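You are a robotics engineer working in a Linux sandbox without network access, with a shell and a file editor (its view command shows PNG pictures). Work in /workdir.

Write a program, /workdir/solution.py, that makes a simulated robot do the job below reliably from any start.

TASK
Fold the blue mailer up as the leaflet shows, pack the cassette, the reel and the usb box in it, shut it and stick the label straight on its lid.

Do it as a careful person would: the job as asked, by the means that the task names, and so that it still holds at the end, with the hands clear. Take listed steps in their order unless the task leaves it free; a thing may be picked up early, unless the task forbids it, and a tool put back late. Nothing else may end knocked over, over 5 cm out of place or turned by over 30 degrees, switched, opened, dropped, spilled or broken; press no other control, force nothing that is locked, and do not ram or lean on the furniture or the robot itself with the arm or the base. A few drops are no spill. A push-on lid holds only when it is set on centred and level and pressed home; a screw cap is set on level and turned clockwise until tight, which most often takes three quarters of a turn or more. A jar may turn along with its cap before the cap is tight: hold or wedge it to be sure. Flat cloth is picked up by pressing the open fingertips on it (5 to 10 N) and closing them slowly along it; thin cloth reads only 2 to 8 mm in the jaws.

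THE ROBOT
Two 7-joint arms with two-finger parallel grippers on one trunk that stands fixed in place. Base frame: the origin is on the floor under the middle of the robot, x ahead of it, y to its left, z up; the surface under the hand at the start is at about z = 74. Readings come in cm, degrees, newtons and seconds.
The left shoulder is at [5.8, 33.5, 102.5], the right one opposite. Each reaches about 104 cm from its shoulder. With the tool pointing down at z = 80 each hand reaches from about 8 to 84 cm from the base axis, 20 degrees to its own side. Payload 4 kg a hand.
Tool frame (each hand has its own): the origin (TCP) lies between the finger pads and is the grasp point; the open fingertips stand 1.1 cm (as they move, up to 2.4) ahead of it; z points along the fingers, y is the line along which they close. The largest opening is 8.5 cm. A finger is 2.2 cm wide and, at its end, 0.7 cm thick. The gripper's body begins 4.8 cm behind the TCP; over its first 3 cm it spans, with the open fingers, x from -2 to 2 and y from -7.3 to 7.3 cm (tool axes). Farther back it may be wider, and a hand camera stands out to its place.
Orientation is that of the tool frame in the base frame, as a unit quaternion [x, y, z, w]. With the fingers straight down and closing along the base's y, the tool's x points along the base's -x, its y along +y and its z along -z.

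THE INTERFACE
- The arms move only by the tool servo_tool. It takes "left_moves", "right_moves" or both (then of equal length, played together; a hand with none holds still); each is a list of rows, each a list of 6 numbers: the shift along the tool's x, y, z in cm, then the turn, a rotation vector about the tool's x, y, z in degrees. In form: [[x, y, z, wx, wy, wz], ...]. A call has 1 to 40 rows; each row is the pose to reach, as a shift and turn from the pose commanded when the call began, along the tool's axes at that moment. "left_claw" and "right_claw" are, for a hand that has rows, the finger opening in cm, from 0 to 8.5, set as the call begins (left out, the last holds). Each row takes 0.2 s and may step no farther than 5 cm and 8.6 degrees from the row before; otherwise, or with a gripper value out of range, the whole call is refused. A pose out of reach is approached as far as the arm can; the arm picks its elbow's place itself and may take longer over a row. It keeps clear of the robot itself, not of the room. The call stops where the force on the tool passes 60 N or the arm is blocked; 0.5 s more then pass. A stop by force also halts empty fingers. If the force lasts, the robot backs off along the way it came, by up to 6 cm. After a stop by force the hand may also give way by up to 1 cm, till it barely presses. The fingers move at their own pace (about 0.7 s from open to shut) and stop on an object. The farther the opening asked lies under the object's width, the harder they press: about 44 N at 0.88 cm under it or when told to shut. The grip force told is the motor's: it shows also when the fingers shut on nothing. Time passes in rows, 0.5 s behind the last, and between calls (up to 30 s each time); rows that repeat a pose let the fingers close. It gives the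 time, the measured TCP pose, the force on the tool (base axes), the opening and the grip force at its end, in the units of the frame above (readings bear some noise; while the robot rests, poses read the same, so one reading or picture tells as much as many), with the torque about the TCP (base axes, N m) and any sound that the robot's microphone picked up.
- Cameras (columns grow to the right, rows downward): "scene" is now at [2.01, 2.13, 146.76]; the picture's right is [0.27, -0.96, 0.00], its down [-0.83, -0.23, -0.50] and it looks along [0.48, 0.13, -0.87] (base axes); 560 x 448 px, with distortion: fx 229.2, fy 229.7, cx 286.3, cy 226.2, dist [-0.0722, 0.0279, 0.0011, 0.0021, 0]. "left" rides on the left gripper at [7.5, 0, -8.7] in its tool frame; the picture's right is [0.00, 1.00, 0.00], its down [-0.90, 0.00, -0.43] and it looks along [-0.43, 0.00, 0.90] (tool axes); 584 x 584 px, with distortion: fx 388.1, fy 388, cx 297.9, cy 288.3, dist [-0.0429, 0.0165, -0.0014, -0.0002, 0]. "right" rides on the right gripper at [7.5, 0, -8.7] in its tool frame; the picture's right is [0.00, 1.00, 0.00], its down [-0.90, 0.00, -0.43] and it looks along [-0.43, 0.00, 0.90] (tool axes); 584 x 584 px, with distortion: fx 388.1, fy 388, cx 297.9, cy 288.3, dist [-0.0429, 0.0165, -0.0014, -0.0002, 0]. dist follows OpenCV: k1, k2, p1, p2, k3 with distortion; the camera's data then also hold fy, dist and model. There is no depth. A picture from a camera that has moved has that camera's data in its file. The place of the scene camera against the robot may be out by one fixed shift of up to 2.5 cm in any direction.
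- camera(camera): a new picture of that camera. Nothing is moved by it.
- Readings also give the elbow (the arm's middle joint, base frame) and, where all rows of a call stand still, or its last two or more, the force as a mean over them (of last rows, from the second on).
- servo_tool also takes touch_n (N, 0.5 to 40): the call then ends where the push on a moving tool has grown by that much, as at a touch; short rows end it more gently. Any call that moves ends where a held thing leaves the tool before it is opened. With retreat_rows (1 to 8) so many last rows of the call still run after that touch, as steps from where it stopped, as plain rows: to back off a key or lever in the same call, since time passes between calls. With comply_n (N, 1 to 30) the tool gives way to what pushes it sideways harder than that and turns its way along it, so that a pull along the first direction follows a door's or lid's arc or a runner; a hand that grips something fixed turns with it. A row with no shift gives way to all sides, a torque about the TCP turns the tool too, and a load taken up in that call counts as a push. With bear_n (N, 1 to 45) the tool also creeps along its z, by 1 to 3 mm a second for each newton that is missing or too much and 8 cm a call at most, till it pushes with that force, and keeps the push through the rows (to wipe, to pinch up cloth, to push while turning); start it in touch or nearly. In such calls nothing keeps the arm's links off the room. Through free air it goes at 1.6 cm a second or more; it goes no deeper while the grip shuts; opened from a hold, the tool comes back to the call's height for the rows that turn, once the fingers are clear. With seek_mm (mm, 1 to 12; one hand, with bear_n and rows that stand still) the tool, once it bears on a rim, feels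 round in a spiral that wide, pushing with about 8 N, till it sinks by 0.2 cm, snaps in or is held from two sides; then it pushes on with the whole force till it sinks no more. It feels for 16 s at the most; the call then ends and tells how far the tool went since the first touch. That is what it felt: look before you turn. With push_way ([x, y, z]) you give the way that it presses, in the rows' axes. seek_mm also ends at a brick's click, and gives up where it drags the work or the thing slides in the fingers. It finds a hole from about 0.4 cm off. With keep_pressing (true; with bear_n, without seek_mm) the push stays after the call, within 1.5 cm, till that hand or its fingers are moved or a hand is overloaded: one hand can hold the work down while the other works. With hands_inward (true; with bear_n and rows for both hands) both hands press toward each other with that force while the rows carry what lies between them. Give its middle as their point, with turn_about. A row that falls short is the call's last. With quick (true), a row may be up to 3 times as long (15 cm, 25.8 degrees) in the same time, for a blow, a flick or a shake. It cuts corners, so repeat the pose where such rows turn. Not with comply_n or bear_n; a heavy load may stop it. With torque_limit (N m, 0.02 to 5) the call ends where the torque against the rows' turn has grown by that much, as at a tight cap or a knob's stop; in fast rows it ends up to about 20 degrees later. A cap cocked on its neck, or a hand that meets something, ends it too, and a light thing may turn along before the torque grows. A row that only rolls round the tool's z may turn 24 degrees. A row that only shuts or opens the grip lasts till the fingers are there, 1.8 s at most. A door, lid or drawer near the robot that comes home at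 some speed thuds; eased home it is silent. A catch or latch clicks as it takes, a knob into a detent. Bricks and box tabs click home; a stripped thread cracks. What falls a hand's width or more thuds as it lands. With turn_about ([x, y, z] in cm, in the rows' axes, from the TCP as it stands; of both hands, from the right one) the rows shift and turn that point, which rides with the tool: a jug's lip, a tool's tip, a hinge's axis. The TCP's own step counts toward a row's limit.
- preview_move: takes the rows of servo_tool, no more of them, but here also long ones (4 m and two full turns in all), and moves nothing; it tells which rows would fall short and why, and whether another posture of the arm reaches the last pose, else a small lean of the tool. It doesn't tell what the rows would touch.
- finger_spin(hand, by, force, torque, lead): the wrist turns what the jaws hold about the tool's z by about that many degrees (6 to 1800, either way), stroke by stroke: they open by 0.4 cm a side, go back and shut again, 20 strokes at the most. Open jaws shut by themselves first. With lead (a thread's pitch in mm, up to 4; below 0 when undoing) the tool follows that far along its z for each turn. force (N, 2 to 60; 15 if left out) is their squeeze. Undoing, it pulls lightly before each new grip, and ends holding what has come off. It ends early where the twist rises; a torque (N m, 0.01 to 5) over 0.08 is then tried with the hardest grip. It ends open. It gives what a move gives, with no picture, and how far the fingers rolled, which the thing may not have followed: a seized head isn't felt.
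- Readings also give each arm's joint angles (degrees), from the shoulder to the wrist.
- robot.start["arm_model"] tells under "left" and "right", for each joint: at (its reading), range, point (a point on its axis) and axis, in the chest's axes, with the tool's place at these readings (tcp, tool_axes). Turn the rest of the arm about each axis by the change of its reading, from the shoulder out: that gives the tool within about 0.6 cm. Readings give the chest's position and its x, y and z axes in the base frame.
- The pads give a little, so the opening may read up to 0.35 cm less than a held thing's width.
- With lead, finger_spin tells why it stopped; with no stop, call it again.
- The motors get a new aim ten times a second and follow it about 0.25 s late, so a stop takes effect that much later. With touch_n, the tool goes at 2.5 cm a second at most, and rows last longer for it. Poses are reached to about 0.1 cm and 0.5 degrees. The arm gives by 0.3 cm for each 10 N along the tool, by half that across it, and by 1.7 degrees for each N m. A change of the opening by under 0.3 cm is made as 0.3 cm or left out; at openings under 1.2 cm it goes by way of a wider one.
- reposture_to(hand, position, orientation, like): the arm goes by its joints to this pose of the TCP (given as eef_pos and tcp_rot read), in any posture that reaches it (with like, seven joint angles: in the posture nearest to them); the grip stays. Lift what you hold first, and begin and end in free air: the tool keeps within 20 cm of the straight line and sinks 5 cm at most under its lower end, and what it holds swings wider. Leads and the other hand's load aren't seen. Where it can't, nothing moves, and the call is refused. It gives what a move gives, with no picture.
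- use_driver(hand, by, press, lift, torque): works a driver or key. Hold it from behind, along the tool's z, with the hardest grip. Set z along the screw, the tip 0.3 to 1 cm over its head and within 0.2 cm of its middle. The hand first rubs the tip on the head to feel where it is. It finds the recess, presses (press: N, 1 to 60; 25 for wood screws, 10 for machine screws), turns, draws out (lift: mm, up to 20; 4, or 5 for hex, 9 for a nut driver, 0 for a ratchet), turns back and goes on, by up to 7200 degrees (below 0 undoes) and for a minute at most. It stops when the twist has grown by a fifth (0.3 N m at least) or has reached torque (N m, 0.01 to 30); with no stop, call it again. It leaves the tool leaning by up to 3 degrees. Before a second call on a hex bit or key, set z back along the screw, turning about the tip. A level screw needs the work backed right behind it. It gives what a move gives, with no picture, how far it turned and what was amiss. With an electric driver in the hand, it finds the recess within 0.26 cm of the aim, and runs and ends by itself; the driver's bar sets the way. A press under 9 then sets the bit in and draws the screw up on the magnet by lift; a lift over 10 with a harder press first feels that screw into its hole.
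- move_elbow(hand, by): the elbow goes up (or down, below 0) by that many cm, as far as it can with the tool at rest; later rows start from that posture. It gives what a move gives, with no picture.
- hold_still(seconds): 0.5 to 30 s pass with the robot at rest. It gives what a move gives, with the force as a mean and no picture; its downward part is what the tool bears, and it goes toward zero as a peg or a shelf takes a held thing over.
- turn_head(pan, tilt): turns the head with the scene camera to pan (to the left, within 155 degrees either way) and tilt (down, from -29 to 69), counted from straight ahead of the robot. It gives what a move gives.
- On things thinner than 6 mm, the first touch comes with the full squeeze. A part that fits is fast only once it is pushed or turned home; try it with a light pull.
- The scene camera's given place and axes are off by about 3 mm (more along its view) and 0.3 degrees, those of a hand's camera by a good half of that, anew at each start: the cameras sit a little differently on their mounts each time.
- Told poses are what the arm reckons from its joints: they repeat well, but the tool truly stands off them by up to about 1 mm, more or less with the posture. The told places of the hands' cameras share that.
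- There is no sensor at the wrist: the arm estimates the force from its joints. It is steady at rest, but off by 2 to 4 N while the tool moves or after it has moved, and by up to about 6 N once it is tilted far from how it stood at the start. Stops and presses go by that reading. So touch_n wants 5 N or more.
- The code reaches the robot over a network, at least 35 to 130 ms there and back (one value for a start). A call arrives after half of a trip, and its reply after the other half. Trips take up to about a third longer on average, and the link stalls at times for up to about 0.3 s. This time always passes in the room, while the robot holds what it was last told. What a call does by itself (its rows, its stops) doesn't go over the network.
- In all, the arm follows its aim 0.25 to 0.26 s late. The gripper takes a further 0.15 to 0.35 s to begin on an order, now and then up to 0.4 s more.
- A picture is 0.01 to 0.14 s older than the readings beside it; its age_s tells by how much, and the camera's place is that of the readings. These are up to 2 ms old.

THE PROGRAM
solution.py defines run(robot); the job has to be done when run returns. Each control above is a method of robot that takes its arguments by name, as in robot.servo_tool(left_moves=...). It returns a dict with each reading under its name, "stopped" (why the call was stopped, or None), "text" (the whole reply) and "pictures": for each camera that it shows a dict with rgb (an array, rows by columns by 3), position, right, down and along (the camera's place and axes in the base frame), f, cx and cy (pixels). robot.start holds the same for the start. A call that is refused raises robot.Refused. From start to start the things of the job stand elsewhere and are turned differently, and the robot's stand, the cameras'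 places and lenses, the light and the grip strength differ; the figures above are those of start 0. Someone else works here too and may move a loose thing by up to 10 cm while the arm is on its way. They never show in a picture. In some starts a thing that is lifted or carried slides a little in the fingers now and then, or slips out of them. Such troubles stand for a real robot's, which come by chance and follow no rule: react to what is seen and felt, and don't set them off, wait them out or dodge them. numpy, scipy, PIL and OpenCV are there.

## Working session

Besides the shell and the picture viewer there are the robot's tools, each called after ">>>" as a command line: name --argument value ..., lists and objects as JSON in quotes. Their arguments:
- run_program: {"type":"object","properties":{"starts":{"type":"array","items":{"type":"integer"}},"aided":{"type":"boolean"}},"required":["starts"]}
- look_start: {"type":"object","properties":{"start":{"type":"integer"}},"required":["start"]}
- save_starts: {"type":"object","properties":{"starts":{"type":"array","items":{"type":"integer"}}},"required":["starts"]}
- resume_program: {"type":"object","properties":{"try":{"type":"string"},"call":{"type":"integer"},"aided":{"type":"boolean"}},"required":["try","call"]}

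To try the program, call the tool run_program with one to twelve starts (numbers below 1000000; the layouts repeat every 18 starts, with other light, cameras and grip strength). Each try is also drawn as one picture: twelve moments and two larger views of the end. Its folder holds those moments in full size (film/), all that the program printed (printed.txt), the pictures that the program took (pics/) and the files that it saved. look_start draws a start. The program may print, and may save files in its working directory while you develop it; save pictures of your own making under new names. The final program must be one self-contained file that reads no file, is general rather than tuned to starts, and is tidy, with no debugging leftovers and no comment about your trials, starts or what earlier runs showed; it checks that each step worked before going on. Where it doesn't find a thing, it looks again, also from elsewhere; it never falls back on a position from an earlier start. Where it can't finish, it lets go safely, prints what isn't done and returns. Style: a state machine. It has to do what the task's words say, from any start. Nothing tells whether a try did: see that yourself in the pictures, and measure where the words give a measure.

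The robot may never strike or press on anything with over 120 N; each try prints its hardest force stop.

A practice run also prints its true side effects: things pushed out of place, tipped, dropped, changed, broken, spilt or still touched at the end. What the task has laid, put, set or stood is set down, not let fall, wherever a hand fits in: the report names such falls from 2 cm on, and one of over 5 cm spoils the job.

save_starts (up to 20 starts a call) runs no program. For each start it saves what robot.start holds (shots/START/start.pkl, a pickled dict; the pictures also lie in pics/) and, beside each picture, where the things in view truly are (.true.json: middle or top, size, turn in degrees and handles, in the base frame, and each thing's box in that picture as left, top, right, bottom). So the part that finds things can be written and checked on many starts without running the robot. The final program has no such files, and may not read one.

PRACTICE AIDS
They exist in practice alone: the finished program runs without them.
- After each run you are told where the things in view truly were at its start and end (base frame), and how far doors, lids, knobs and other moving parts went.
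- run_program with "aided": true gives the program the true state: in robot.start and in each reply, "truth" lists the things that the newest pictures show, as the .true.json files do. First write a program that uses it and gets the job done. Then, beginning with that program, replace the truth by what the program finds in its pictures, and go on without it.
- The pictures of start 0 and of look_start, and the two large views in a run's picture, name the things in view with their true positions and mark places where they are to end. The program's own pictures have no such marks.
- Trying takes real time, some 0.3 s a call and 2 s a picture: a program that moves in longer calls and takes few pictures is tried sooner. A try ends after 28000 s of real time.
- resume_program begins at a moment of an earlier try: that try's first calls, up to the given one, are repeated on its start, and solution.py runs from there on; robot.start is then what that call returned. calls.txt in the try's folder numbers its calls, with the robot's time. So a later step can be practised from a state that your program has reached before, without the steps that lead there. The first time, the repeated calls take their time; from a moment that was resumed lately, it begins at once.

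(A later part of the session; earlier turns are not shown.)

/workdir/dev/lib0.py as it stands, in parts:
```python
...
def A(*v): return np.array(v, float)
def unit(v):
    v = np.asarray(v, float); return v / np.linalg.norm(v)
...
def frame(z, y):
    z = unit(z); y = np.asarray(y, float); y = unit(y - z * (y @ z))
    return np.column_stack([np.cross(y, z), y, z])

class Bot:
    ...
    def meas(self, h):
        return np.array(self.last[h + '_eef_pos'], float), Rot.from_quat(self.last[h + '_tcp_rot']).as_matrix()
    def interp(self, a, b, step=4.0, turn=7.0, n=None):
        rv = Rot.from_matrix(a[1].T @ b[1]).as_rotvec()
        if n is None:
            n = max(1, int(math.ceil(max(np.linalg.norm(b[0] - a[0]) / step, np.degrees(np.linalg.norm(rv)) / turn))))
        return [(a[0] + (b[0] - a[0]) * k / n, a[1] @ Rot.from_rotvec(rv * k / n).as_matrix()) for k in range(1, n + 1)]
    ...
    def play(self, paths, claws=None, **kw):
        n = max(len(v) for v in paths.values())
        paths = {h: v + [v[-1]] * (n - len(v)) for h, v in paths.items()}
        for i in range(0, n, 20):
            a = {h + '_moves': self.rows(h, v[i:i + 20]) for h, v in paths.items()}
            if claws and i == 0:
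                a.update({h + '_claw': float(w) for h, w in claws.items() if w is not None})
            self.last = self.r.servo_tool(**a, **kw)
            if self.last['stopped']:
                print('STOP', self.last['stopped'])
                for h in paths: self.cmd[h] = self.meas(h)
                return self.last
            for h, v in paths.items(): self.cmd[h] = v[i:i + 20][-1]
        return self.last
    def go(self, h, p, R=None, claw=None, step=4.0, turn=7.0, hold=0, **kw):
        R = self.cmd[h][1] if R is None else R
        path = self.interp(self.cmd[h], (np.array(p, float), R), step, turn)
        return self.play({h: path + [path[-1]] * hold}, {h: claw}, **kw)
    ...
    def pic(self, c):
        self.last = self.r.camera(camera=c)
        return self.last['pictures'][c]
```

View /workdir/pics/ortho.png

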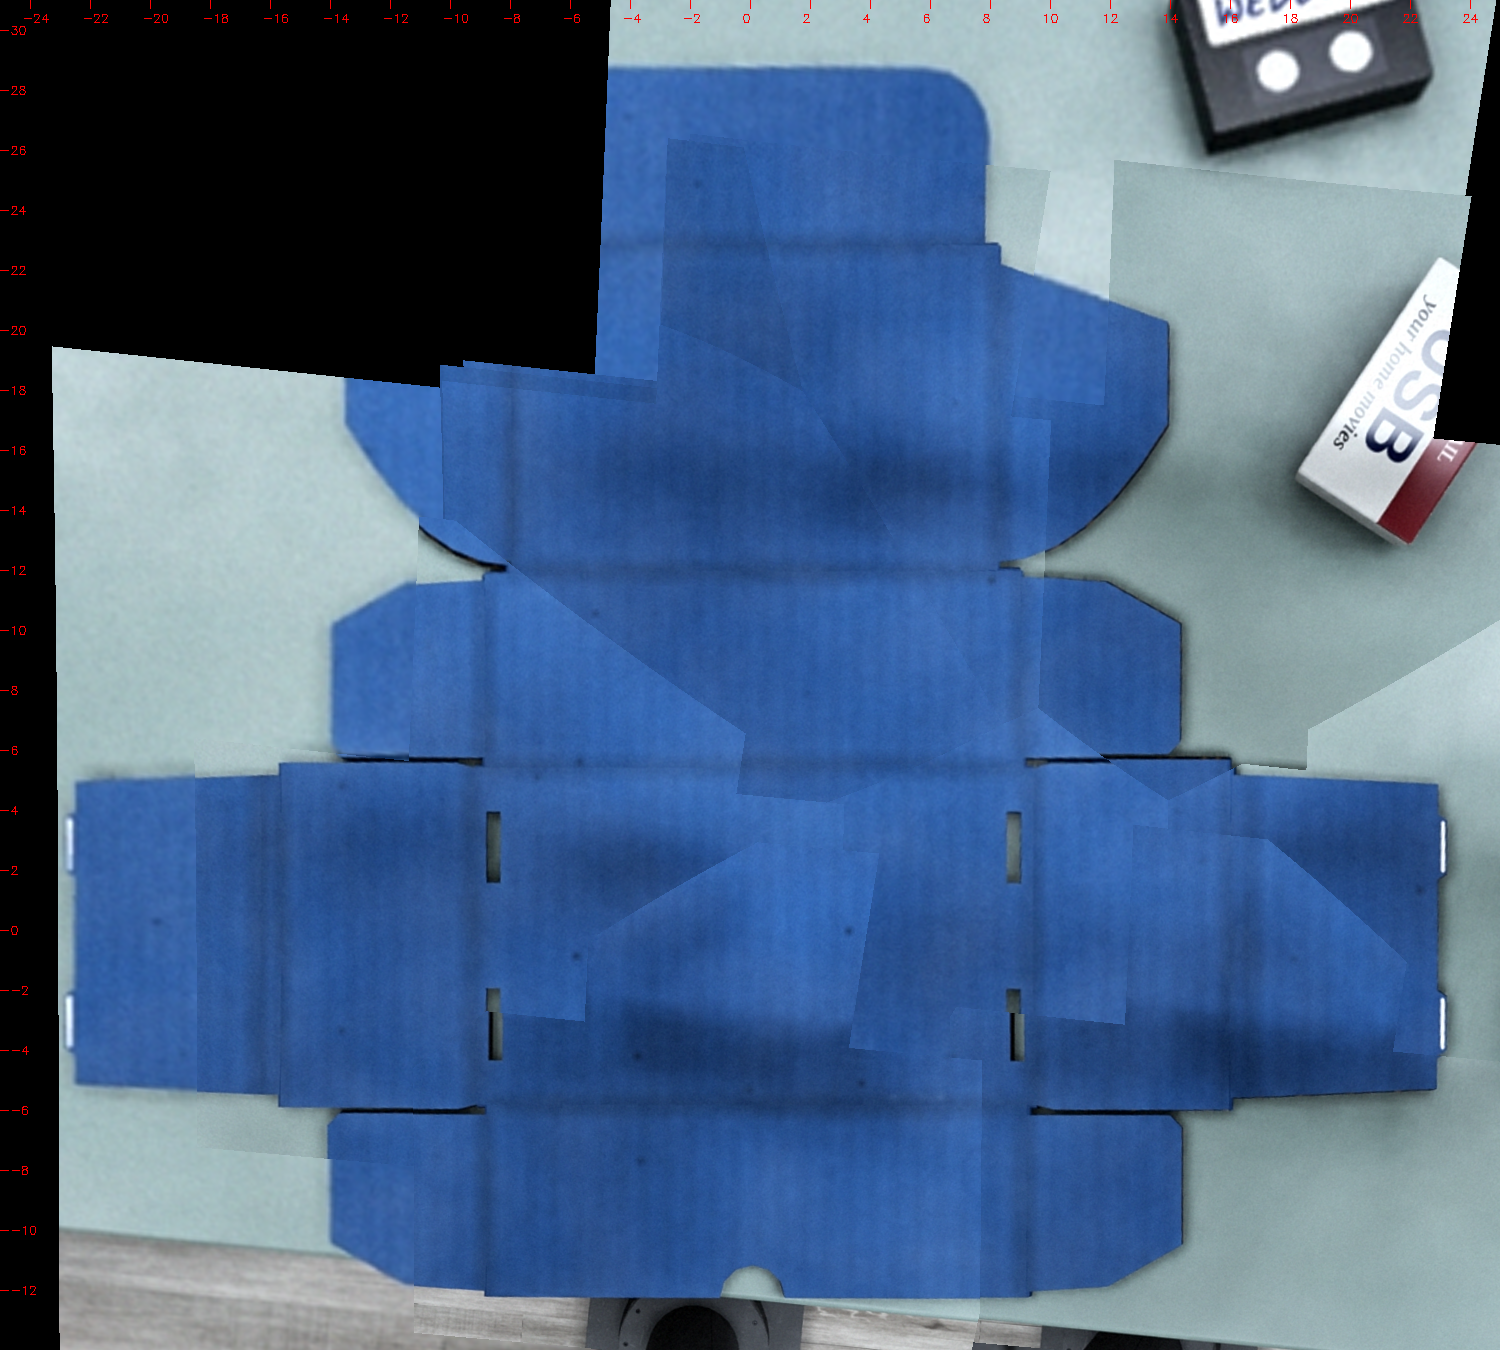

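View /workdir/pics/lab.png

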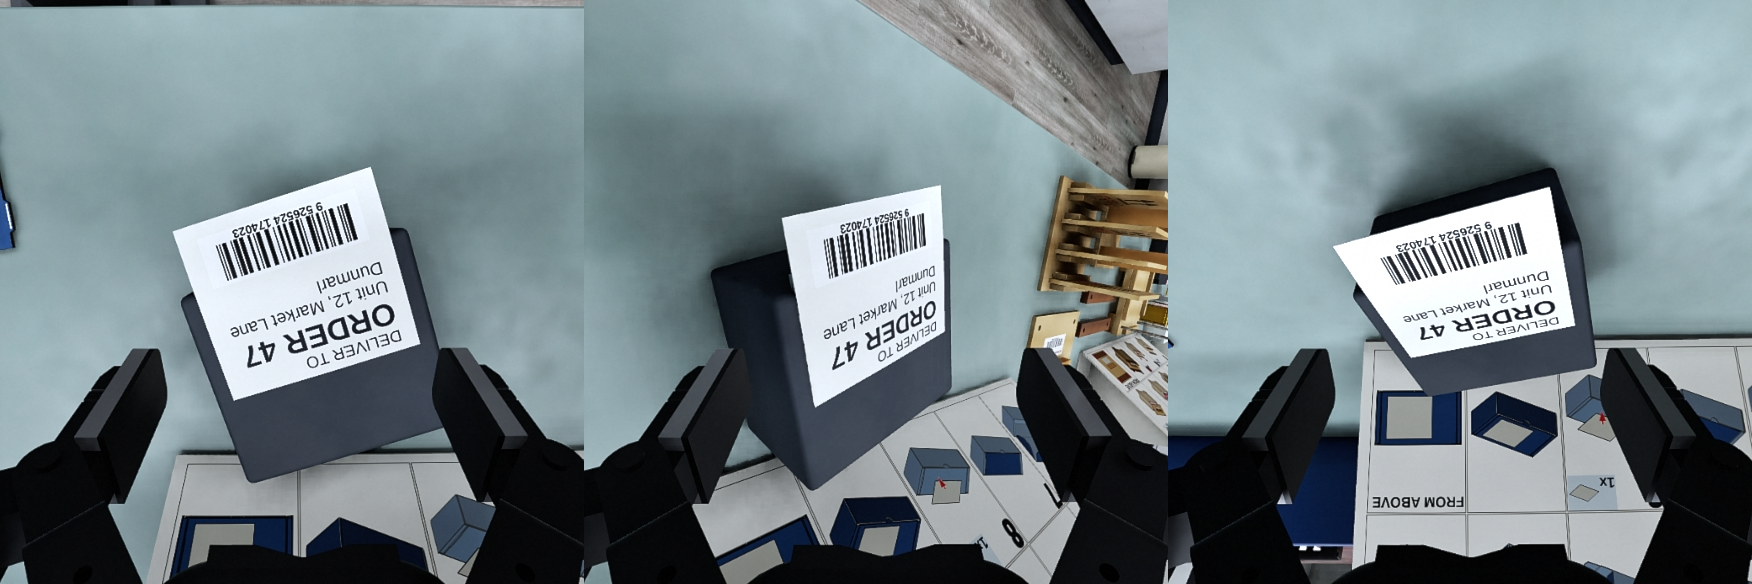

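```bash
cd /workdir/dev; cat > libx.py <<'EOF'
# ---- experiment helpers (truth based)
PIV = {'back wall': (0, 5.65), 'front wall': (0, -5.65), 'left outer wall': (-9.32, 0), 'right outer wall': (9.32, 0)}
FLAT = {'lid': (0, 17.64), 'tuck flap': (0, 26.0), 'left inner wall': (-19.71, 0), 'right inner wall': (19.71, 0), 'left wall top': (-16.19, 0), 'right wall top': (16.19, 0),
        'left lid wing': (-10.6, 17.65), 'right lid wing': (10.6, 17.65), 'left outer wall': (-12.61, 0), 'right outer wall': (12.61, 0), 'back wall': (0, 8.9), 'front wall': (0, -8.9)}
def tr(b):
    return {t['name'].replace('blue mailer ', ''): t for t in b.last['truth']}
def true_box(b, flat=False):
    T = tr(b); m = T['blue mailer']
    src = [(0, 0)]; dst = [m['centre'][:2]]
    for n, q in PIV.items():
        if n in T: src.append(q); dst.append(T[n]['pivot'][:2])
    if flat:
        for n, q in FLAT.items():
            if n in T: src.append(q); dst.append(T[n]['centre'][:2])
    src = np.array(src, float); dst = np.array(dst, float)
    s = src - src.mean(0); d = dst - dst.mean(0); a0 = math.radians(m['yaw'])
    num = (s[:, 0] * d[:, 1] - s[:, 1] * d[:, 0]).sum() + 40 * math.sin(a0); den = (s * d).sum() + 40 * math.cos(a0)
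    a = math.atan2(num, den); R = Rot.from_euler('z', a).as_matrix()
    c = dst.mean(0) - R[:2, :2] @ src.mean(0)
    return A(c[0], c[1], 74.0), R
def short(n): return ''.join(w[0] for w in n.split()).upper()
def show(b, tag, hands=('left', 'right')):
    T = tr(b); m = T.get('blue mailer', {})
    s = ' '.join(f"{short(n)}={t['now']:.0f}" for n, t in sorted(T.items()) if 'now' in t and abs(t['now']) > 0.6)
    f = ' '.join(f"{h[0]}F{np.round(b.last[h + '_wrist_force']).astype(int).tolist()}" for h in hands)
    e = ' '.join(f"{h[0]}e{np.linalg.norm(b.meas(h)[0] - b.cmd[h][0]):.2f}" for h in hands)
    snd = [l for l in b.last['text'].split('\n') if 'sound' in l or 'heard' in l or 'short' in l]
    print(f"{tag}: {s} | {m.get('centre')} {m.get('yaw')} t{m.get('tilt')} | {f} {e} {snd or ''}")
def tiplen(w):
    return float(np.interp(w, [0, 2, 4, 6, 7.5, 8.5], [2.4, 2.38, 2.22, 1.88, 1.47, 1.1]))
class MF:
    """poses in the mailer's frame"""
    def __init__(self, c, R): self.c, self.R = c, R
    def pose(self, pt, z, y, off=(0, 0, 2.4)):
        R = self.R @ frame(z, y)
        return self.c + self.R @ A(*pt) - R @ A(*off), R
def route(b, h, poses, step=4.0, turn=7.0):
    out = []; cur = b.cmd[h]
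    for q in poses:
        out += b.interp(cur, q, step, turn); cur = q
    return out
def mv(b, h, poses, claw=None, step=4.0, turn=7.0, hold=0, **kw):
    if isinstance(poses, tuple): poses = [poses]
    p = route(b, h, poses, step, turn)
    return b.play({h: p + [p[-1]] * hold}, {h: claw}, **kw)
DOWN = (0, 0, -1)
EOF
cat > e3.py <<'EOF'
def run(robot):
    b = Bot(robot)
    M = MF(*true_box(b, True)); print(M.c, M.R[:, 0])
    # left hand holds the left outer wall with open fingers
    zl = unit(A(0.35, 0, -1))
    hold = lambda z: M.pose((-11, 0, z), zl, (0, 1, 0), (-1.1, 0, 1.1))
    print(hold(0))
    mv(b, 'left', [hold(15), hold(1.5)], claw=8.5); show(b, 'above')
    for z in (0.6, 0.4, 0.2, 0.0, -0.2):
        mv(b, 'left', hold(z), hold=2); show(b, f'hold {z}')
    # right hand: closed, -x face towards the wall
    X = 4
    def tip(y, z, lean=0):
        a = math.radians(lean)
        return M.pose((X, y, z), (0, math.sin(a), -math.cos(a)), (-1, 0, 0), (-1.1, 0, 2.4))
    mv(b, 'right', [tip(-13, 12), tip(-13, 1)], claw=0); show(b, 'r above')
    for z in (0.4, 0.2, 0.1, 0.0, -0.1, -0.2, 0.08):
        mv(b, 'right', tip(-13, z), hold=2); show(b, f'r z {z} {b.meas("right")[0][2]}')
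    for y in (-12.3, -12.2, -12.1, -12.0, -11.9, -11.8):
        mv(b, 'right', tip(y, 0.08), hold=2); show(b, f'r y {y}')
    L = 11.8 - 5.65
    for th in (5, 10, 15, 20, 30, 40):
        t = math.radians(th)
        mv(b, 'right', tip(-5.65 - L * math.cos(t), 0.08 + L * math.sin(t), th * 0.5), step=0.3, hold=1); show(b, f'arc {th}')
    b.pic('right'); b.pic('scene'); show(b, 'pic')
EOF
cat lib0.py libx.py e3.py > ../solution.py
```

```text
(no output)
```

>>> run_program --starts '[9]' --aided true

```text
start 9: the program crashed; ended at 35 s after 28 calls; force stops 0; side effects: none; picture: runs/004_start9/film.png
truly, at the start (base frame, cm): blue mailer middle [54.5, 2.5, 74.1], turned -79.0 degrees; cassette middle [50.2, -31.6, 74.8], turned -97.0 degrees; blue mailer inside top [54.9, 2.6, 74.3], turned -79.0 degrees; reel middle [59.3, -26.7, 74.8], turned -89.0 degrees; usb box middle [71.5, -25.0, 74.8], turned 121.0 degrees; label middle [44.3, 35.6, 81.5], turned -83.0 degrees; blue mailer left outer wall middle [52.1, 14.9, 74.1], turned to -0.0 degrees (shut 90.0, open 0.0); blue mailer left wall top middle [51.3, 18.4, 74.1], turned to 0.0 degrees (shut 90.0, open 0.0); blue mailer left back ear middle [60.9, 15.5, 74.1], turned to 0.0 degrees (shut 90.0, open 0.0); blue mailer left inner wall middle [50.7, 21.8, 74.1], turned to 0.0 degrees (shut 90.0, open 0.0); blue mailer left front ear middle [43.7, 12.1, 74.1], turned to -0.0 degrees (shut 90.0, open 0.0); blue mailer back wall middle [63.3, 4.3, 74.1], turned to -0.0 degrees (shut 90.0, open 0.0); blue mailer front wall middle [45.8, 0.8, 74.1], turned to 0.0 degrees (shut 90.0, open 0.0); blue mailer left lid wing middle [69.8, 16.4, 74.1], turned to 0.0 degrees (shut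 90.0, open 0.0); label feeder middle [48.0, 36.1, 77.7], turned -83.0 degrees; blue mailer lid middle [71.8, 6.0, 74.1], turned to -0.0 degrees (shut 90.0, open 0.0)
truly, at the end (base frame, cm): blue mailer middle [54.9, 2.6, 74.2], turned -79.0 degrees; cassette middle [50.2, -31.6, 74.8], turned -97.0 degrees; blue mailer inside top [55.3, 2.7, 74.3], turned -79.0 degrees; reel middle [59.3, -26.7, 74.8], turned -89.0 degrees; usb box middle [71.5, -25.0, 74.8], turned 121.0 degrees; label middle [44.3, 35.6, 81.5], turned -83.0 degrees; blue mailer front wall middle [46.2, 0.9, 74.2], turned to -0.0 degrees (shut 90.0, open 0.0); blue mailer right front ear middle [48.6, -10.4, 74.2], turned to 0.0 degrees (shut 90.0, open 0.0); blue mailer left outer wall middle [52.4, 15.0, 74.2], turned to 0.0 degrees (shut 90.0, open 0.0); blue mailer left wall top middle [51.7, 18.5, 74.2], turned to -0.0 degrees (shut 90.0, open 0.0); blue mailer left inner wall middle [51.0, 22.0, 74.2], turned to -0.0 degrees (shut 90.0, open 0.0); blue mailer right outer wall middle [57.4, -9.7, 74.2], turned to 0.0 degrees (shut 90.0, open 0.0); blue mailer left front ear middle [44.0, 12.2, 74.2], turned to 0.0 degrees (shut 90.0, open 0.0); blue mailer left back ear middle [61.2, 15.7, 74.2], turned to 0.0 degrees (shut 90.0, open 0.0); blue mailer right wall top middle [58.2, -13.2, 74.2], turned to -0.0 degrees (shut 90.0, open 0.0); blue mailer right inner wall middle [58.9, -16.7, 74.2], turned to -0.0 degrees (shut 90.0, open 0.0)
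truly, parts that move: blue mailer left outer wall turns from 90 (shut) to 0 (open) degrees: -0 at the start, -0 to -0 on the way, 0 at the end; blue mailer left wall top turns from 90 (shut) to 0 (open) degrees: 0 at the start, 0 to 0 on the way, -0 at the end; blue mailer left back ear turns from 90 (shut) to 0 (open) degrees: 0 at the start, 0 to 0 on the way, 0 at the end; blue mailer left inner wall turns from 90 (shut) to 0 (open) degrees: 0 at the start, 0 to 0 on the way, -0 at the end; blue mailer left front ear turns from 90 (shut) to 0 (open) degrees: -0 at the start, -0 to -0 on the way, 0 at the end; blue mailer back wall turns from 90 (shut) to 0 (open) degrees: -0 at the start, -0 to -0 on the way, -0 at the end; blue mailer front wall turns from 90 (shut) to 0 (open) degrees: 0 at the start, 0 to 0 on the way, -0 at the end; blue mailer left lid wing turns from 90 (shut) to 0 (open) degrees: 0 at the start, 0 to 0 on the way, 0 at the end
 2.5, 74.1] -79.0 t0 | lF[-1, -1, -1] rF[0, 0, 0] le14.07 re0.12 
r z 0.4 76.76:  | [54.5, 2.5, 74.1] -79.0 t0 | lF[-1, -1, -1] rF[-1, 0, 0] le14.07 re0.04 
r z 0.2 76.57:  | [54.5, 2.5, 74.1] -79.0 t0 | lF[-1, -1, -1] rF[-1, 0, 1] le14.07 re0.03 
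r z 0.1 76.46:  | [54.5, 2.5, 74.1] -79.0 t0 | lF[-1, -1, -1] rF[-1, 1, 1] le14.07 re0.04 
r z 0.0 76.39:  | [54.5, 2.5, 74.1] -79.0 t0 | lF[-1, -1, -1] rF[-2, 1, 1] le14.07 re0.02 
r z -0.1 76.39:  | [54.5, 2.5, 74.1] -79.0 t0 | lF[-1, -1, -1] rF[-2, 1, 3] le14.07 re0.09 
r z -0.2 76.39:  | [54.5, 2.5, 74.1] -79.0 t0 | lF[-1, -1, -1] rF[-2, 0, 5] le14.07 re0.19 
r z 0.08 76.49:  | [54.5, 2.5, 74.1] -79.0 t0 | lF[-1, -1, -1] rF[-1, 0, 0] le14.07 re0.01 
r y -12.3:  | [54.5, 2.5, 74.1] -79.0 t0 | lF[-1, -1, -1] rF[-2, 0, -1] le14.07 re0.11 
r y -12.2:  | [54.6, 2.5, 74.2] -79.0 t0 | lF[-1, -1, -1] rF[-2, 0, -1] le14.07 re0.10 
r y -12.1:  | [54.7, 2.6, 74.2] -79.0 t0 | lF[-1, -1, -1] rF[-1, 0, -1] le14.07 re0.07 
r y -12.0:  | [54.7, 2.6, 74.2] -79.0 t0 | lF[-1, -1, 0] rF[-1, 0, -1] le14.07 re0.09 
r y -11.9:  | [54.9, 2.6, 74.2] -79.0 t0 | lF[-1, -1, 0] rF[0, 0, -1] le14.07 re0.06 
r y -11.8:  | [54.9, 2.6, 74.2] -79.0 t0 | lF[-1, -1, 0] rF[-1, -1, 0] le14.07 re0.07 
arc 5:  | [54.9, 2.6, 74.2] -79.0 t0 | lF[-1, -1, 0] rF[0, 0, -1] le14.06 re0.07 
arc 10:  | [54.9, 2.6, 74.2] -79.0 t0 | lF[0, 0, 0] rF[1, -2, 0] le14.07 re0.04 
arc 15:  | [54.9, 2.6, 74.2] -79.0 t0 | lF[0, -1, 0] rF[1, 0, -1] le14.07 re0.04 
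arc 20:  | [54.9, 2.6, 74.2] -79.0 t0 | lF[0, -1, -1] rF[0, -2, -2] le14.07 re0.04 
arc 30:  | [54.9, 2.6, 74.2] -79.0 t0 | lF[0, -1, -1] rF[-2, -2, 0] le14.07 re0.01 
arc 40:  | [54.9, 2.6, 74.2] -79.0 t0 | lF[0, -1, 0] rF[-1, -2, 0] le14.07 re0.02 
Traceback (most recent call last):
  File "solution.py", line 127, in run
    b.pic('right'); b.pic('scene'); show(b, 'pic')
                                    ~~~~^^^^^^^^^^
  File "solution.py", line 81, in show
    f = ' '.join(f"{h[0]}F{np.round(b.last[h + '_wrist_force']).astype(int).tolist()}" for h in hands)
  File "solution.py", line 81, in <genexpr>
    f = ' '.join(f"{h[0]}F{np.round(b.last[h + '_wrist_force']).astype(int).tolist()}" for h in hands)
                                    ~~~~~~^^^^^^^^^^^^^^^^^^^^
KeyError: 'left_wrist_force'
```

```bash
cd /workdir; head -12 runs/004_start9/printed.txt | cut -c1-600
```

```text
[54.53833751  2.5251053  74.        ] [ 0.19619797 -0.98056431 -0.        ]
(array([52.10516297, 14.68570067, 74.67485872]), array([[-0.18518309,  0.98056431,  0.06481408],
       [ 0.92551381,  0.19619797, -0.32392983],
       [-0.33035042,  0.        , -0.94385836]]))
above:  | [54.5, 2.5, 74.1] -79.0 t0 | lF[-1, 0, -1] rF[1, 0, 0] le14.06 re0.01 ['left hand out of reach, approached as far as the arm can: row 12 (row 12: joint 7 at its end (1 is at the shoulder); short by 0.5 cm and 5.0 degrees)']
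hold 0.6:  | [54.5, 2.5, 74.1] -79.0 t0 | lF[-2, -2, -2] rF[1, 0, 0] le14.08 re0.00 
hold 0.4:  | [54.5, 2.5, 74.1] -79.0 t0 | lF[-1, 0, -1] rF[1, 0, 0] le14.03 re0.00 
hold 0.2:  | [54.5, 2.5, 74.1] -79.0 t0 | lF[0, -1, 0] rF[1, 0, 0] le14.08 re0.00 
hold 0.0:  | [54.5, 2.5, 74.1] -79.0 t0 | lF[-1, -1, 0] rF[1, 0, 0] le14.03 re0.00 
hold -0.2:  | [54.5, 2.5, 74.1] -79.0 t0 | lF[-1, 0, -1] rF[1, 0, 0] le14.06 re0.00 
r above:  | [54.5, 2.5, 74.1] -79.0 t0 | lF[-1, -1, -1] rF[0, 0, 0] le14.07 re0.12 
r z 0.4 76.76:  | [54.5, 2.5, 74.1] -79.0 t0 | lF[-1, -1, -1] rF[-1, 0, 0] le14.07 re0.04 
```

View /workdir/runs/004_start9/film.png

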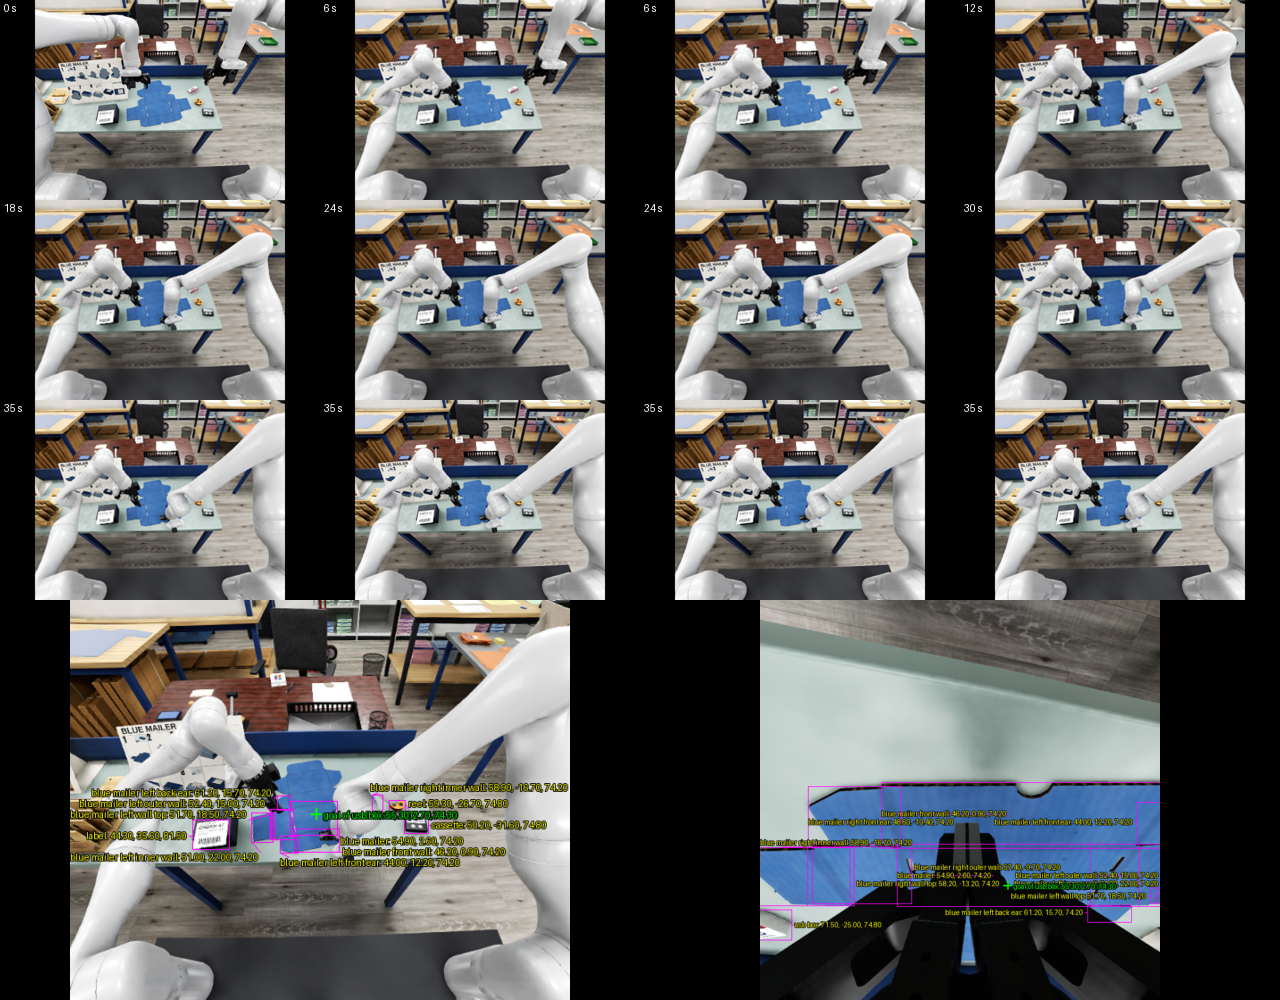

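```bash
cd /workdir/dev; python3 - <<'EOF'
s=open('lib0.py').read()
s=s.replace("""        self.last = self.r.camera(camera=c)
        return self.last['pictures'][c]""","""        r = self.r.camera(camera=c)
        self.last = {**self.last, **r}
        return r['pictures'][c]""")
s=s.replace("""            if self.last['stopped']:
                print('STOP', self.last['stopped'])""","""            if self.last['stopped'] or 'out of reach' in self.last['text']:
                print('STOP', self.last['stopped'], [l for l in self.last['text'].split('\\n') if 'reach' in l])""")
open('lib0.py','w').write(s)
s=open('e3.py').read()
s=s.replace("zl, (0, 1, 0), (-1.1, 0, 1.1))","zl, (0, -1, 0), (-1.1, 0, 1.1))").replace("A(0.35, 0, -1)","A(0.45, 0, -1)")
s=s.replace("    print(hold(0))\n","")
s=s.replace("    for z in (0.4, 0.2, 0.1, 0.0, -0.1, -0.2, 0.08):","    for z in (0.08,):")
s=s.replace("    mv(b, 'left', [hold(15)","    b.go('right', A(40, -15, 95)); b.pic('right')\n    mv(b, 'left', [hold(15)")
open('e3.py','w').write(s)
EOF
cat lib0.py libx.py e3.py > ../solution.py
```

```text
(no output)
```

>>> run_program --starts '[9]' --aided true

```text
start 9: the program ran to its end; ended at 30 s after 24 calls; force stops 0; side effects: tm mailer left side is still touched; picture: runs/005_start9/film.png
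truly, at the start (base frame, cm): blue mailer middle [54.5, 2.5, 74.1], turned -79.0 degrees; cassette middle [50.2, -31.6, 74.8], turned -97.0 degrees; blue mailer inside top [54.9, 2.6, 74.3], turned -79.0 degrees; reel middle [59.3, -26.7, 74.8], turned -89.0 degrees; usb box middle [71.5, -25.0, 74.8], turned 121.0 degrees; label middle [44.3, 35.6, 81.5], turned -83.0 degrees; blue mailer left outer wall middle [52.1, 14.9, 74.1], turned to -0.0 degrees (shut 90.0, open 0.0); blue mailer left wall top middle [51.3, 18.4, 74.1], turned to 0.0 degrees (shut 90.0, open 0.0); blue mailer left back ear middle [60.9, 15.5, 74.1], turned to 0.0 degrees (shut 90.0, open 0.0); blue mailer left inner wall middle [50.7, 21.8, 74.1], turned to 0.0 degrees (shut 90.0, open 0.0); blue mailer left front ear middle [43.7, 12.1, 74.1], turned to -0.0 degrees (shut 90.0, open 0.0); blue mailer back wall middle [63.3, 4.3, 74.1], turned to -0.0 degrees (shut 90.0, open 0.0); blue mailer front wall middle [45.8, 0.8, 74.1], turned to 0.0 degrees (shut 90.0, open 0.0); blue mailer left lid wing middle [69.8, 16.4, 74.1], turned to 0.0 degrees (shut 90.0, open 0.0); label feeder middle [48.0, 36.1, 77.7], turned -83.0 degrees; blue mailer lid middle [71.8, 6.0, 74.1], turned to -0.0 degrees (shut 90.0, open 0.0)
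truly, at the end (base frame, cm): blue mailer middle [54.8, 2.6, 74.1], turned -78.0 degrees; cassette middle [50.2, -31.6, 74.8], turned -97.0 degrees; blue mailer inside top [55.2, 2.6, 74.3], turned -78.0 degrees; reel middle [59.3, -26.7, 74.8], turned -89.0 degrees; usb box middle [71.5, -25.0, 74.8], turned 121.0 degrees; label middle [44.3, 35.6, 81.5], turned -83.0 degrees; blue mailer left outer wall middle [52.2, 14.9, 74.1], turned to -0.0 degrees (shut 90.0, open 0.0); blue mailer left wall top middle [51.4, 18.4, 74.1], turned to 0.0 degrees (shut 90.0, open 0.0); blue mailer front wall middle [46.2, 0.7, 74.2], turned to 1.3 degrees (shut 90.0, open 0.0); blue mailer left front ear middle [43.8, 12.0, 74.2], turned to 0.1 degrees (shut 90.0, open 0.0); blue mailer left back ear middle [61.0, 15.6, 74.2], turned to 0.2 degrees (shut 90.0, open 0.0); blue mailer left inner wall middle [50.7, 21.8, 74.2], turned to -0.0 degrees (shut 90.0, open 0.0); blue mailer right front ear middle [48.7, -10.5, 74.2], turned to 0.0 degrees (shut 90.0, open 0.0); blue mailer back wall middle [63.5, 4.4, 74.1], turned to -0.0 degrees (shut 90.0, open 0.0); blue mailer right outer wall middle [57.5, -9.8, 74.2], turned to 0.0 degrees (shut 90.0, open 0.0); blue mailer left lid wing middle [69.9, 16.6, 74.2], turned to 0.2 degrees (shut 90.0, open 0.0)
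truly, parts that move: blue mailer left outer wall turns from 90 (shut) to 0 (open) degrees: -0 at the start, -0 to -0 on the way, -0 at the end; blue mailer left wall top turns from 90 (shut) to 0 (open) degrees: 0 at the start, 0 to 0 on the way, 0 at the end; blue mailer left back ear turns from 90 (shut) to 0 (open) degrees: 0 at the start, 0 to 0.2 on the way, 0.2 at the end; blue mailer left inner wall turns from 90 (shut) to 0 (open) degrees: 0 at the start, 0 to 0 on the way, -0 at the end; blue mailer left front ear turns from 90 (shut) to 0 (open) degrees: -0 at the start, -0 to 0.1 on the way, 0.1 at the end; blue mailer back wall turns from 90 (shut) to 0 (open) degrees: -0 at the start, -0 to -0 on the way, -0 at the end; blue mailer front wall turns from 90 (shut) to 0 (open) degrees: 0 at the start, 0 to 1.3 on the way, 1.3 at the end; blue mailer left lid wing turns from 90 (shut) to 0 (open) degrees: 0 at the start, 0 to 0.2 on the way, 0.2 at the end
[54.53833751  2.5251053  74.        ] [ 0.19619797 -0.98056431 -0.        ]
above:  | [54.5, 2.5, 74.1] -79.0 t0 | lF[-1, -2, -2] rF[1, -1, 0] le0.09 re0.09 
hold 0.6:  | [54.5, 2.5, 74.1] -79.0 t0 | lF[0, -2, -2] rF[1, -1, 0] le0.07 re0.09 
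hold 0.4:  | [54.5, 2.5, 74.1] -79.0 t0 | lF[-1, -2, -1] rF[1, -1, 0] le0.05 re0.09 
hold 0.2:  | [54.5, 2.5, 74.1] -79.0 t0 | lF[-2, -2, 1] rF[1, -1, 0] le0.08 re0.09 
hold 0.0:  | [54.5, 2.5, 74.1] -79.0 t0 | lF[-3, -2, 4] rF[1, -1, 0] le0.25 re0.09 
hold -0.2:  | [54.5, 2.5, 74.1] -79.0 t0 | lF[-4, -1, 8] rF[1, -1, 0] le0.43 re0.10 
r above:  | [54.5, 2.5, 74.1] -79.0 t0 | lF[-4, -1, 8] rF[0, -1, 0] le0.43 re0.05 
r z 0.08 76.46:  | [54.5, 2.5, 74.1] -79.0 t0 | lF[-4, -1, 8] rF[-1, 1, -1] le0.43 re0.04 
r y -12.3:  | [54.5, 2.5, 74.1] -79.0 t0 | lF[-4, -1, 8] rF[-1, -1, 0] le0.43 re0.02 
r y -12.2:  | [54.5, 2.5, 74.1] -79.0 t0 | lF[-4, -1, 8] rF[-1, -1, 0] le0.43 re0.06 
r y -12.1:  | [54.5, 2.5, 74.1] -79.0 t0 | lF[-4, -1, 8] rF[-2, -1, 0] le0.43 re0.09 
r y -12.0:  | [54.7, 2.5, 74.1] -78.0 t0 | lF[-4, -2, 8] rF[-2, -1, -1] le0.42 re0.08 
r y -11.9:  | [54.7, 2.5, 74.1] -78.0 t0 | lF[-3, -2, 7] rF[-3, -1, 0] le0.42 re0.14 
r y -11.8:  | [54.8, 2.6, 74.1] -78.0 t0 | lF[-3, -2, 7] rF[-4, -3, 0] le0.45 re0.11 
arc 5: FW=1 | [54.8, 2.6, 74.2] -78.0 t0 | lF[-3, -2, 7] rF[-1, 0, 0] le0.46 re0.03 
arc 10: FW=1 | [54.8, 2.6, 74.2] -78.0 t0 | lF[-3, -2, 7] rF[0, -1, -1] le0.46 re0.07 
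arc 15: FW=1 | [54.8, 2.6, 74.2] -78.0 t0 | lF[-3, -2, 7] rF[0, -1, -1] le0.45 re0.04 
arc 20: FW=1 | [54.8, 2.6, 74.2] -78.0 t0 | lF[-3, -2, 7] rF[0, 0, 0] le0.45 re0.08 
arc 30: FW=1 | [54.8, 2.6, 74.1] -78.0 t0 | lF[-3, -2, 7] rF[-1, -1, 0] le0.45 re0.09 
arc 40: FW=1 | [54.8, 2.6, 74.1] -78.0 t0 | lF[-3, -2, 7] rF[-1, -2, 1] le0.45 re0.04 
pic: FW=1 | [54.8, 2.6, 74.1] -78.0 t0 | lF[-3, -2, 7] rF[-1, -2, 1] le0.45 re0.04
```

```bash
cd /workdir; head -12 runs/005_start9/printed.txt | cut -c1-300
```

```text
[54.53833751  2.5251053  74.        ] [ 0.19619797 -0.98056431 -0.        ]
above:  | [54.5, 2.5, 74.1] -79.0 t0 | lF[-1, -2, -2] rF[1, -1, 0] le0.09 re0.09 
hold 0.6:  | [54.5, 2.5, 74.1] -79.0 t0 | lF[0, -2, -2] rF[1, -1, 0] le0.07 re0.09 
hold 0.4:  | [54.5, 2.5, 74.1] -79.0 t0 | lF[-1, -2, -1] rF[1, -1, 0] le0.05 re0.09 
hold 0.2:  | [54.5, 2.5, 74.1] -79.0 t0 | lF[-2, -2, 1] rF[1, -1, 0] le0.08 re0.09 
hold 0.0:  | [54.5, 2.5, 74.1] -79.0 t0 | lF[-3, -2, 4] rF[1, -1, 0] le0.25 re0.09 
hold -0.2:  | [54.5, 2.5, 74.1] -79.0 t0 | lF[-4, -1, 8] rF[1, -1, 0] le0.43 re0.10 
r above:  | [54.5, 2.5, 74.1] -79.0 t0 | lF[-4, -1, 8] rF[0, -1, 0] le0.43 re0.05 
r z 0.08 76.46:  | [54.5, 2.5, 74.1] -79.0 t0 | lF[-4, -1, 8] rF[-1, 1, -1] le0.43 re0.04 
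r y -12.3:  | [54.5, 2.5, 74.1] -79.0 t0 | lF[-4, -1, 8] rF[-1, -1, 0] le0.43 re0.02 
r y -12.2:  | [54.5, 2.5, 74.1] -79.0 t0 | lF[-4, -1, 8] rF[-1, -1, 0] le0.43 re0.06 
r y -12.1:  | [54.5, 2.5, 74.1] -79.0 t0 | lF[-4, -1, 8] rF[-2, -1, 0] le0.43 re0.09 
```

```bash
cd /workdir/dev; cat > e3.py <<'EOF'
def run(robot):
    b = Bot(robot)
    M = MF(*true_box(b, True)); print(M.c, M.R[:, 0])
    zl = unit(A(0.45, 0, -1))
    hold = lambda z: M.pose((-11, 0, z), zl, (0, -1, 0), (-1.1, 0, 1.1))
    b.go('right', A(40, -15, 95)); b.pic('right')
    mv(b, 'left', [hold(15), hold(1.5)], claw=8.5)
    mv(b, 'left', hold(-0.8), step=0.5, hold=2); show(b, f'hold')
    X = 3
    def tip(y, z, lean=0):
        a = math.radians(lean)
        return M.pose((X, y, z), (0, math.sin(a), -math.cos(a)), (-1, 0, 0), (-1.1, 0, 2.4))
    mv(b, 'right', [tip(-13, 12), tip(-13, 1)], claw=0)
    mv(b, 'right', [tip(-13, 0.03), tip(-12.3, 0.03)], step=0.5, hold=1)
    for y in (-12.0, -11.8, -11.7):
        mv(b, 'right', tip(y, 0.03), hold=2); show(b, f'r y {y}')
    for th in (1, 2, 3, 5, 7, 10, 15, 20, 30, 40):
        t = math.radians(th); L = 11.7 - 5.65 - min(th, 10) * 0.02
        mv(b, 'right', tip(-5.65 - L * math.cos(t), 0.03 + L * math.sin(t), max(0, th - 10)), step=0.3, hold=1); show(b, f'arc {th}')
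    b.pic('right'); show(b, 'pic')
EOF
cat lib0.py libx.py e3.py > ../solution.py
```

```text
(no output)
```

>>> run_program --starts '[9]' --aided true

```text
start 9: the program ran to its end; ended at 28 s after 20 calls; force stops 0; side effects: tm mailer left side is still touched; picture: runs/006_start9/film.png
truly, at the start (base frame, cm): blue mailer middle [54.5, 2.5, 74.1], turned -79.0 degrees; cassette middle [50.2, -31.6, 74.8], turned -97.0 degrees; blue mailer inside top [54.9, 2.6, 74.3], turned -79.0 degrees; reel middle [59.3, -26.7, 74.8], turned -89.0 degrees; usb box middle [71.5, -25.0, 74.8], turned 121.0 degrees; label middle [44.3, 35.6, 81.5], turned -83.0 degrees; blue mailer left outer wall middle [52.1, 14.9, 74.1], turned to -0.0 degrees (shut 90.0, open 0.0); blue mailer left wall top middle [51.3, 18.4, 74.1], turned to 0.0 degrees (shut 90.0, open 0.0); blue mailer left back ear middle [60.9, 15.5, 74.1], turned to 0.0 degrees (shut 90.0, open 0.0); blue mailer left inner wall middle [50.7, 21.8, 74.1], turned to 0.0 degrees (shut 90.0, open 0.0); blue mailer left front ear middle [43.7, 12.1, 74.1], turned to -0.0 degrees (shut 90.0, open 0.0); blue mailer back wall middle [63.3, 4.3, 74.1], turned to -0.0 degrees (shut 90.0, open 0.0); blue mailer front wall middle [45.8, 0.8, 74.1], turned to 0.0 degrees (shut 90.0, open 0.0); blue mailer left lid wing middle [69.8, 16.4, 74.1], turned to 0.0 degrees (shut 90.0, open 0.0); label feeder middle [48.0, 36.1, 77.7], turned -83.0 degrees; blue mailer lid middle [71.8, 6.0, 74.1], turned to -0.0 degrees (shut 90.0, open 0.0)
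truly, at the end (base frame, cm): blue mailer middle [55.8, 2.7, 74.2], turned -75.0 degrees; cassette middle [50.2, -31.6, 74.8], turned -97.0 degrees; blue mailer inside top [56.2, 2.8, 74.3], turned -75.0 degrees; usb box middle [71.5, -25.0, 74.8], turned 121.0 degrees; label middle [44.3, 35.6, 81.5], turned -83.0 degrees; blue mailer left outer wall middle [52.6, 14.9, 74.1], turned to 0.0 degrees (shut 90.0, open 0.0); blue mailer left wall top middle [51.6, 18.4, 74.1], turned to 0.1 degrees (shut 90.0, open 0.0); blue mailer front wall middle [47.2, 0.4, 74.2], turned to 0.0 degrees (shut 90.0, open 0.0); blue mailer left front ear middle [44.4, 11.6, 74.2], turned to 0.9 degrees (shut 90.0, open 0.0); blue mailer left back ear middle [61.3, 16.1, 74.2], turned to 0.5 degrees (shut 90.0, open 0.0); blue mailer left inner wall middle [50.7, 21.8, 74.2], turned to -0.0 degrees (shut 90.0, open 0.0); blue mailer right front ear middle [50.3, -10.6, 74.2], turned to 0.0 degrees (shut 90.0, open 0.0); blue mailer back wall middle [64.4, 5.0, 74.2], turned to -0.0 degrees (shut 90.0, open 0.0); blue mailer right outer wall middle [59.0, -9.5, 74.2], turned to -0.1 degrees (shut 90.0, open 0.0); blue mailer left lid wing middle [70.1, 17.5, 74.2], turned to 0.9 degrees (shut 90.0, open 0.0); blue mailer right wall top middle [60.0, -12.9, 74.2], turned to 0.1 degrees (shut 90.0, open 0.0)
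truly, parts that move: blue mailer left outer wall turns from 90 (shut) to 0 (open) degrees: -0 at the start, -0 to 7.5 on the way, 0 at the end; blue mailer left wall top turns from 90 (shut) to 0 (open) degrees: 0 at the start, 0 to 0.1 on the way, 0.1 at the end; blue mailer left back ear turns from 90 (shut) to 0 (open) degrees: 0 at the start, 0 to 6.9 on the way, 0.5 at the end; blue mailer left inner wall turns from 90 (shut) to 0 (open) degrees: 0 at the start, 0 to 0 on the way, -0 at the end; blue mailer left front ear turns from 90 (shut) to 0 (open) degrees: -0 at the start, -0 to 6.4 on the way, 0.9 at the end; blue mailer back wall turns from 90 (shut) to 0 (open) degrees: -0 at the start, -0 to 1.1 on the way, -0 at the end; blue mailer front wall turns from 90 (shut) to 0 (open) degrees: 0 at the start, 0 to 9.8 on the way, 0 at the end; blue mailer left lid wing turns from 90 (shut) to 0 (open) degrees: 0 at the start, 0 to 3.8 on the way, 0.9 at the end
[54.53833751  2.5251053  74.        ] [ 0.19619797 -0.98056431 -0.        ]
hold:  | [54.5, 2.5, 74.2] -79.0 t0 | lF[-5, 0, 20] rF[1, -1, -1] le0.99 re0.11 
r y -12.0:  | [54.6, 2.5, 74.1] -78.0 t0 | lF[-5, 0, 20] rF[-3, -1, 0] le0.99 re0.12 
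r y -11.8:  | [54.8, 2.5, 74.1] -78.0 t0 | lF[-2, 0, 19] rF[-5, -3, 0] le1.00 re0.18 
r y -11.7:  | [54.8, 2.5, 74.1] -78.0 t0 | lF[-2, 0, 19] rF[-5, -2, 0] le1.00 re0.25 
arc 1:  | [54.8, 2.5, 74.2] -78.0 t0 | lF[-2, 0, 19] rF[-5, -2, 0] le1.00 re0.26 
arc 2: FW=1 | [54.8, 2.5, 74.2] -78.0 t0 | lF[-2, 0, 19] rF[-5, -2, -1] le1.01 re0.28 
arc 3: FW=2 | [54.8, 2.5, 74.2] -78.0 t0 | lF[-2, 0, 19] rF[-5, -2, -2] le1.01 re0.28 
arc 5: FW=3 LOW=1 | [54.9, 2.5, 74.3] -78.0 t1 | lF[-2, 0, 19] rF[-5, -2, -2] le1.01 re0.31 
arc 7: FW=3 LBE=1 LFE=1 LLW=1 LOW=1 | [54.9, 2.5, 74.4] -78.0 t1 | lF[-2, -1, 19] rF[-5, -3, -2] le1.03 re0.36 
arc 10: FW=4 LBE=2 LFE=2 LLW=2 LOW=2 | [55.0, 2.6, 74.5] -78.0 t2 | lF[-1, -1, 18] rF[-6, -3, -2] le1.03 re0.33 
arc 15: FW=5 LBE=4 LFE=3 LLW=3 LOW=4 | [55.1, 2.6, 74.8] -77.0 t4 | lF[0, -1, 18] rF[-4, -3, -2] le1.03 re0.29 
arc 20: FW=7 LBE=5 LFE=4 LLW=3 LOW=5 | [55.2, 2.6, 75.0] -77.0 t5 | lF[0, -1, 18] rF[-5, -2, -2] le1.02 re0.29 
arc 30: BW=1 FW=10 LBE=7 LFE=6 LLW=4 LOW=8 | [55.4, 2.7, 75.4] -76.0 t8 | lF[1, -2, 17] rF[-5, -4, -1] le1.03 re0.40 
arc 40: LFE=1 LLW=1 | [55.8, 2.7, 74.2] -75.0 t0 | lF[2, -3, 16] rF[0, -2, 0] le1.08 re0.09 
pic: LFE=1 LLW=1 | [55.8, 2.7, 74.2] -75.0 t0 | lF[2, -3, 16] rF[0, -2, 0] le1.08 re0.09
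```

```bash
cd /workdir/dev; pip list 2>/dev/null | head -30; cat > e3.py <<'EOF'
def run(robot):
    t0 = time.time()
    b = Bot(robot)
    M = MF(*true_box(b, True)); print(M.c, M.R[:, 0])
    zl = unit(A(0, -0.45, -1))
    hold = lambda z: M.pose((-1, 3.0, z), zl, (1, 0, 0), (1.1, 0, 1.1))
    b.go('right', A(36, -15, 95)); b.pic('right')
    mv(b, 'left', [M.pose((-5, 0, 22), DOWN, (0, -1, 0)), hold(15), hold(1.5)], claw=8.5)
    mv(b, 'left', hold(-0.8), step=0.5, hold=2); show(b, f'hold')
    print(b.last['left_joint angles'])
    X = 2.5
    def tip(y, z, lean=0):
        a = math.radians(lean)
        return M.pose((X, y, z), (0, math.sin(a), -math.cos(a)), (-1, 0, 0), (-1.1, 0, 2.4))
    def arc(th, L, lean):
        t = math.radians(th)
        return tip(-5.65 - L * math.cos(t) - 0.15 * math.sin(t), 0.15 + L * math.sin(t) - 0.15 * math.cos(t), lean)
    mv(b, 'right', [tip(-13, 12), tip(-13, 1)], claw=0)
    mv(b, 'right', [tip(-13, 0.03), tip(-12.3, 0.03), tip(-11.7, 0.03)], step=0.5, hold=1); show(b, 'push')
    for th in (5, 10, 15, 20, 30, 40):
        mv(b, 'right', arc(th + 0.3, 6.05 - min(th, 20) * 0.03, max(0, th - 10)), step=0.3, hold=2); show(b, f'arc {th}')
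    for th in (50, 70, 90, 110, 125, 140):
        cur = tr(b)['front wall']['now']
        mv(b, 'right', [arc(a, 5.3, min(60, max(25, a - 35))) for a in np.arange(cur + 5, th + 0.1, 5)] + [arc(th, 5.3, min(60, max(25, th - 35)))], hold=2); show(b, f'arc {th}')
        back = max(th - 50, 10)
        mv(b, 'right', [arc(a, 5.3, min(60, max(25, a - 35))) for a in np.arange(th - 5, back - 0.1, -5)], hold=2); show(b, f'  back {back}')
    for k in range(3):
        b.last = robot.hold_still(seconds=5); show(b, 'wait')
    print(b.last['right_joint angles'], 'real', time.time() - t0)
EOF
cat lib0.py libx.py e3.py > ../solution.py
```

```text
(no output)
```

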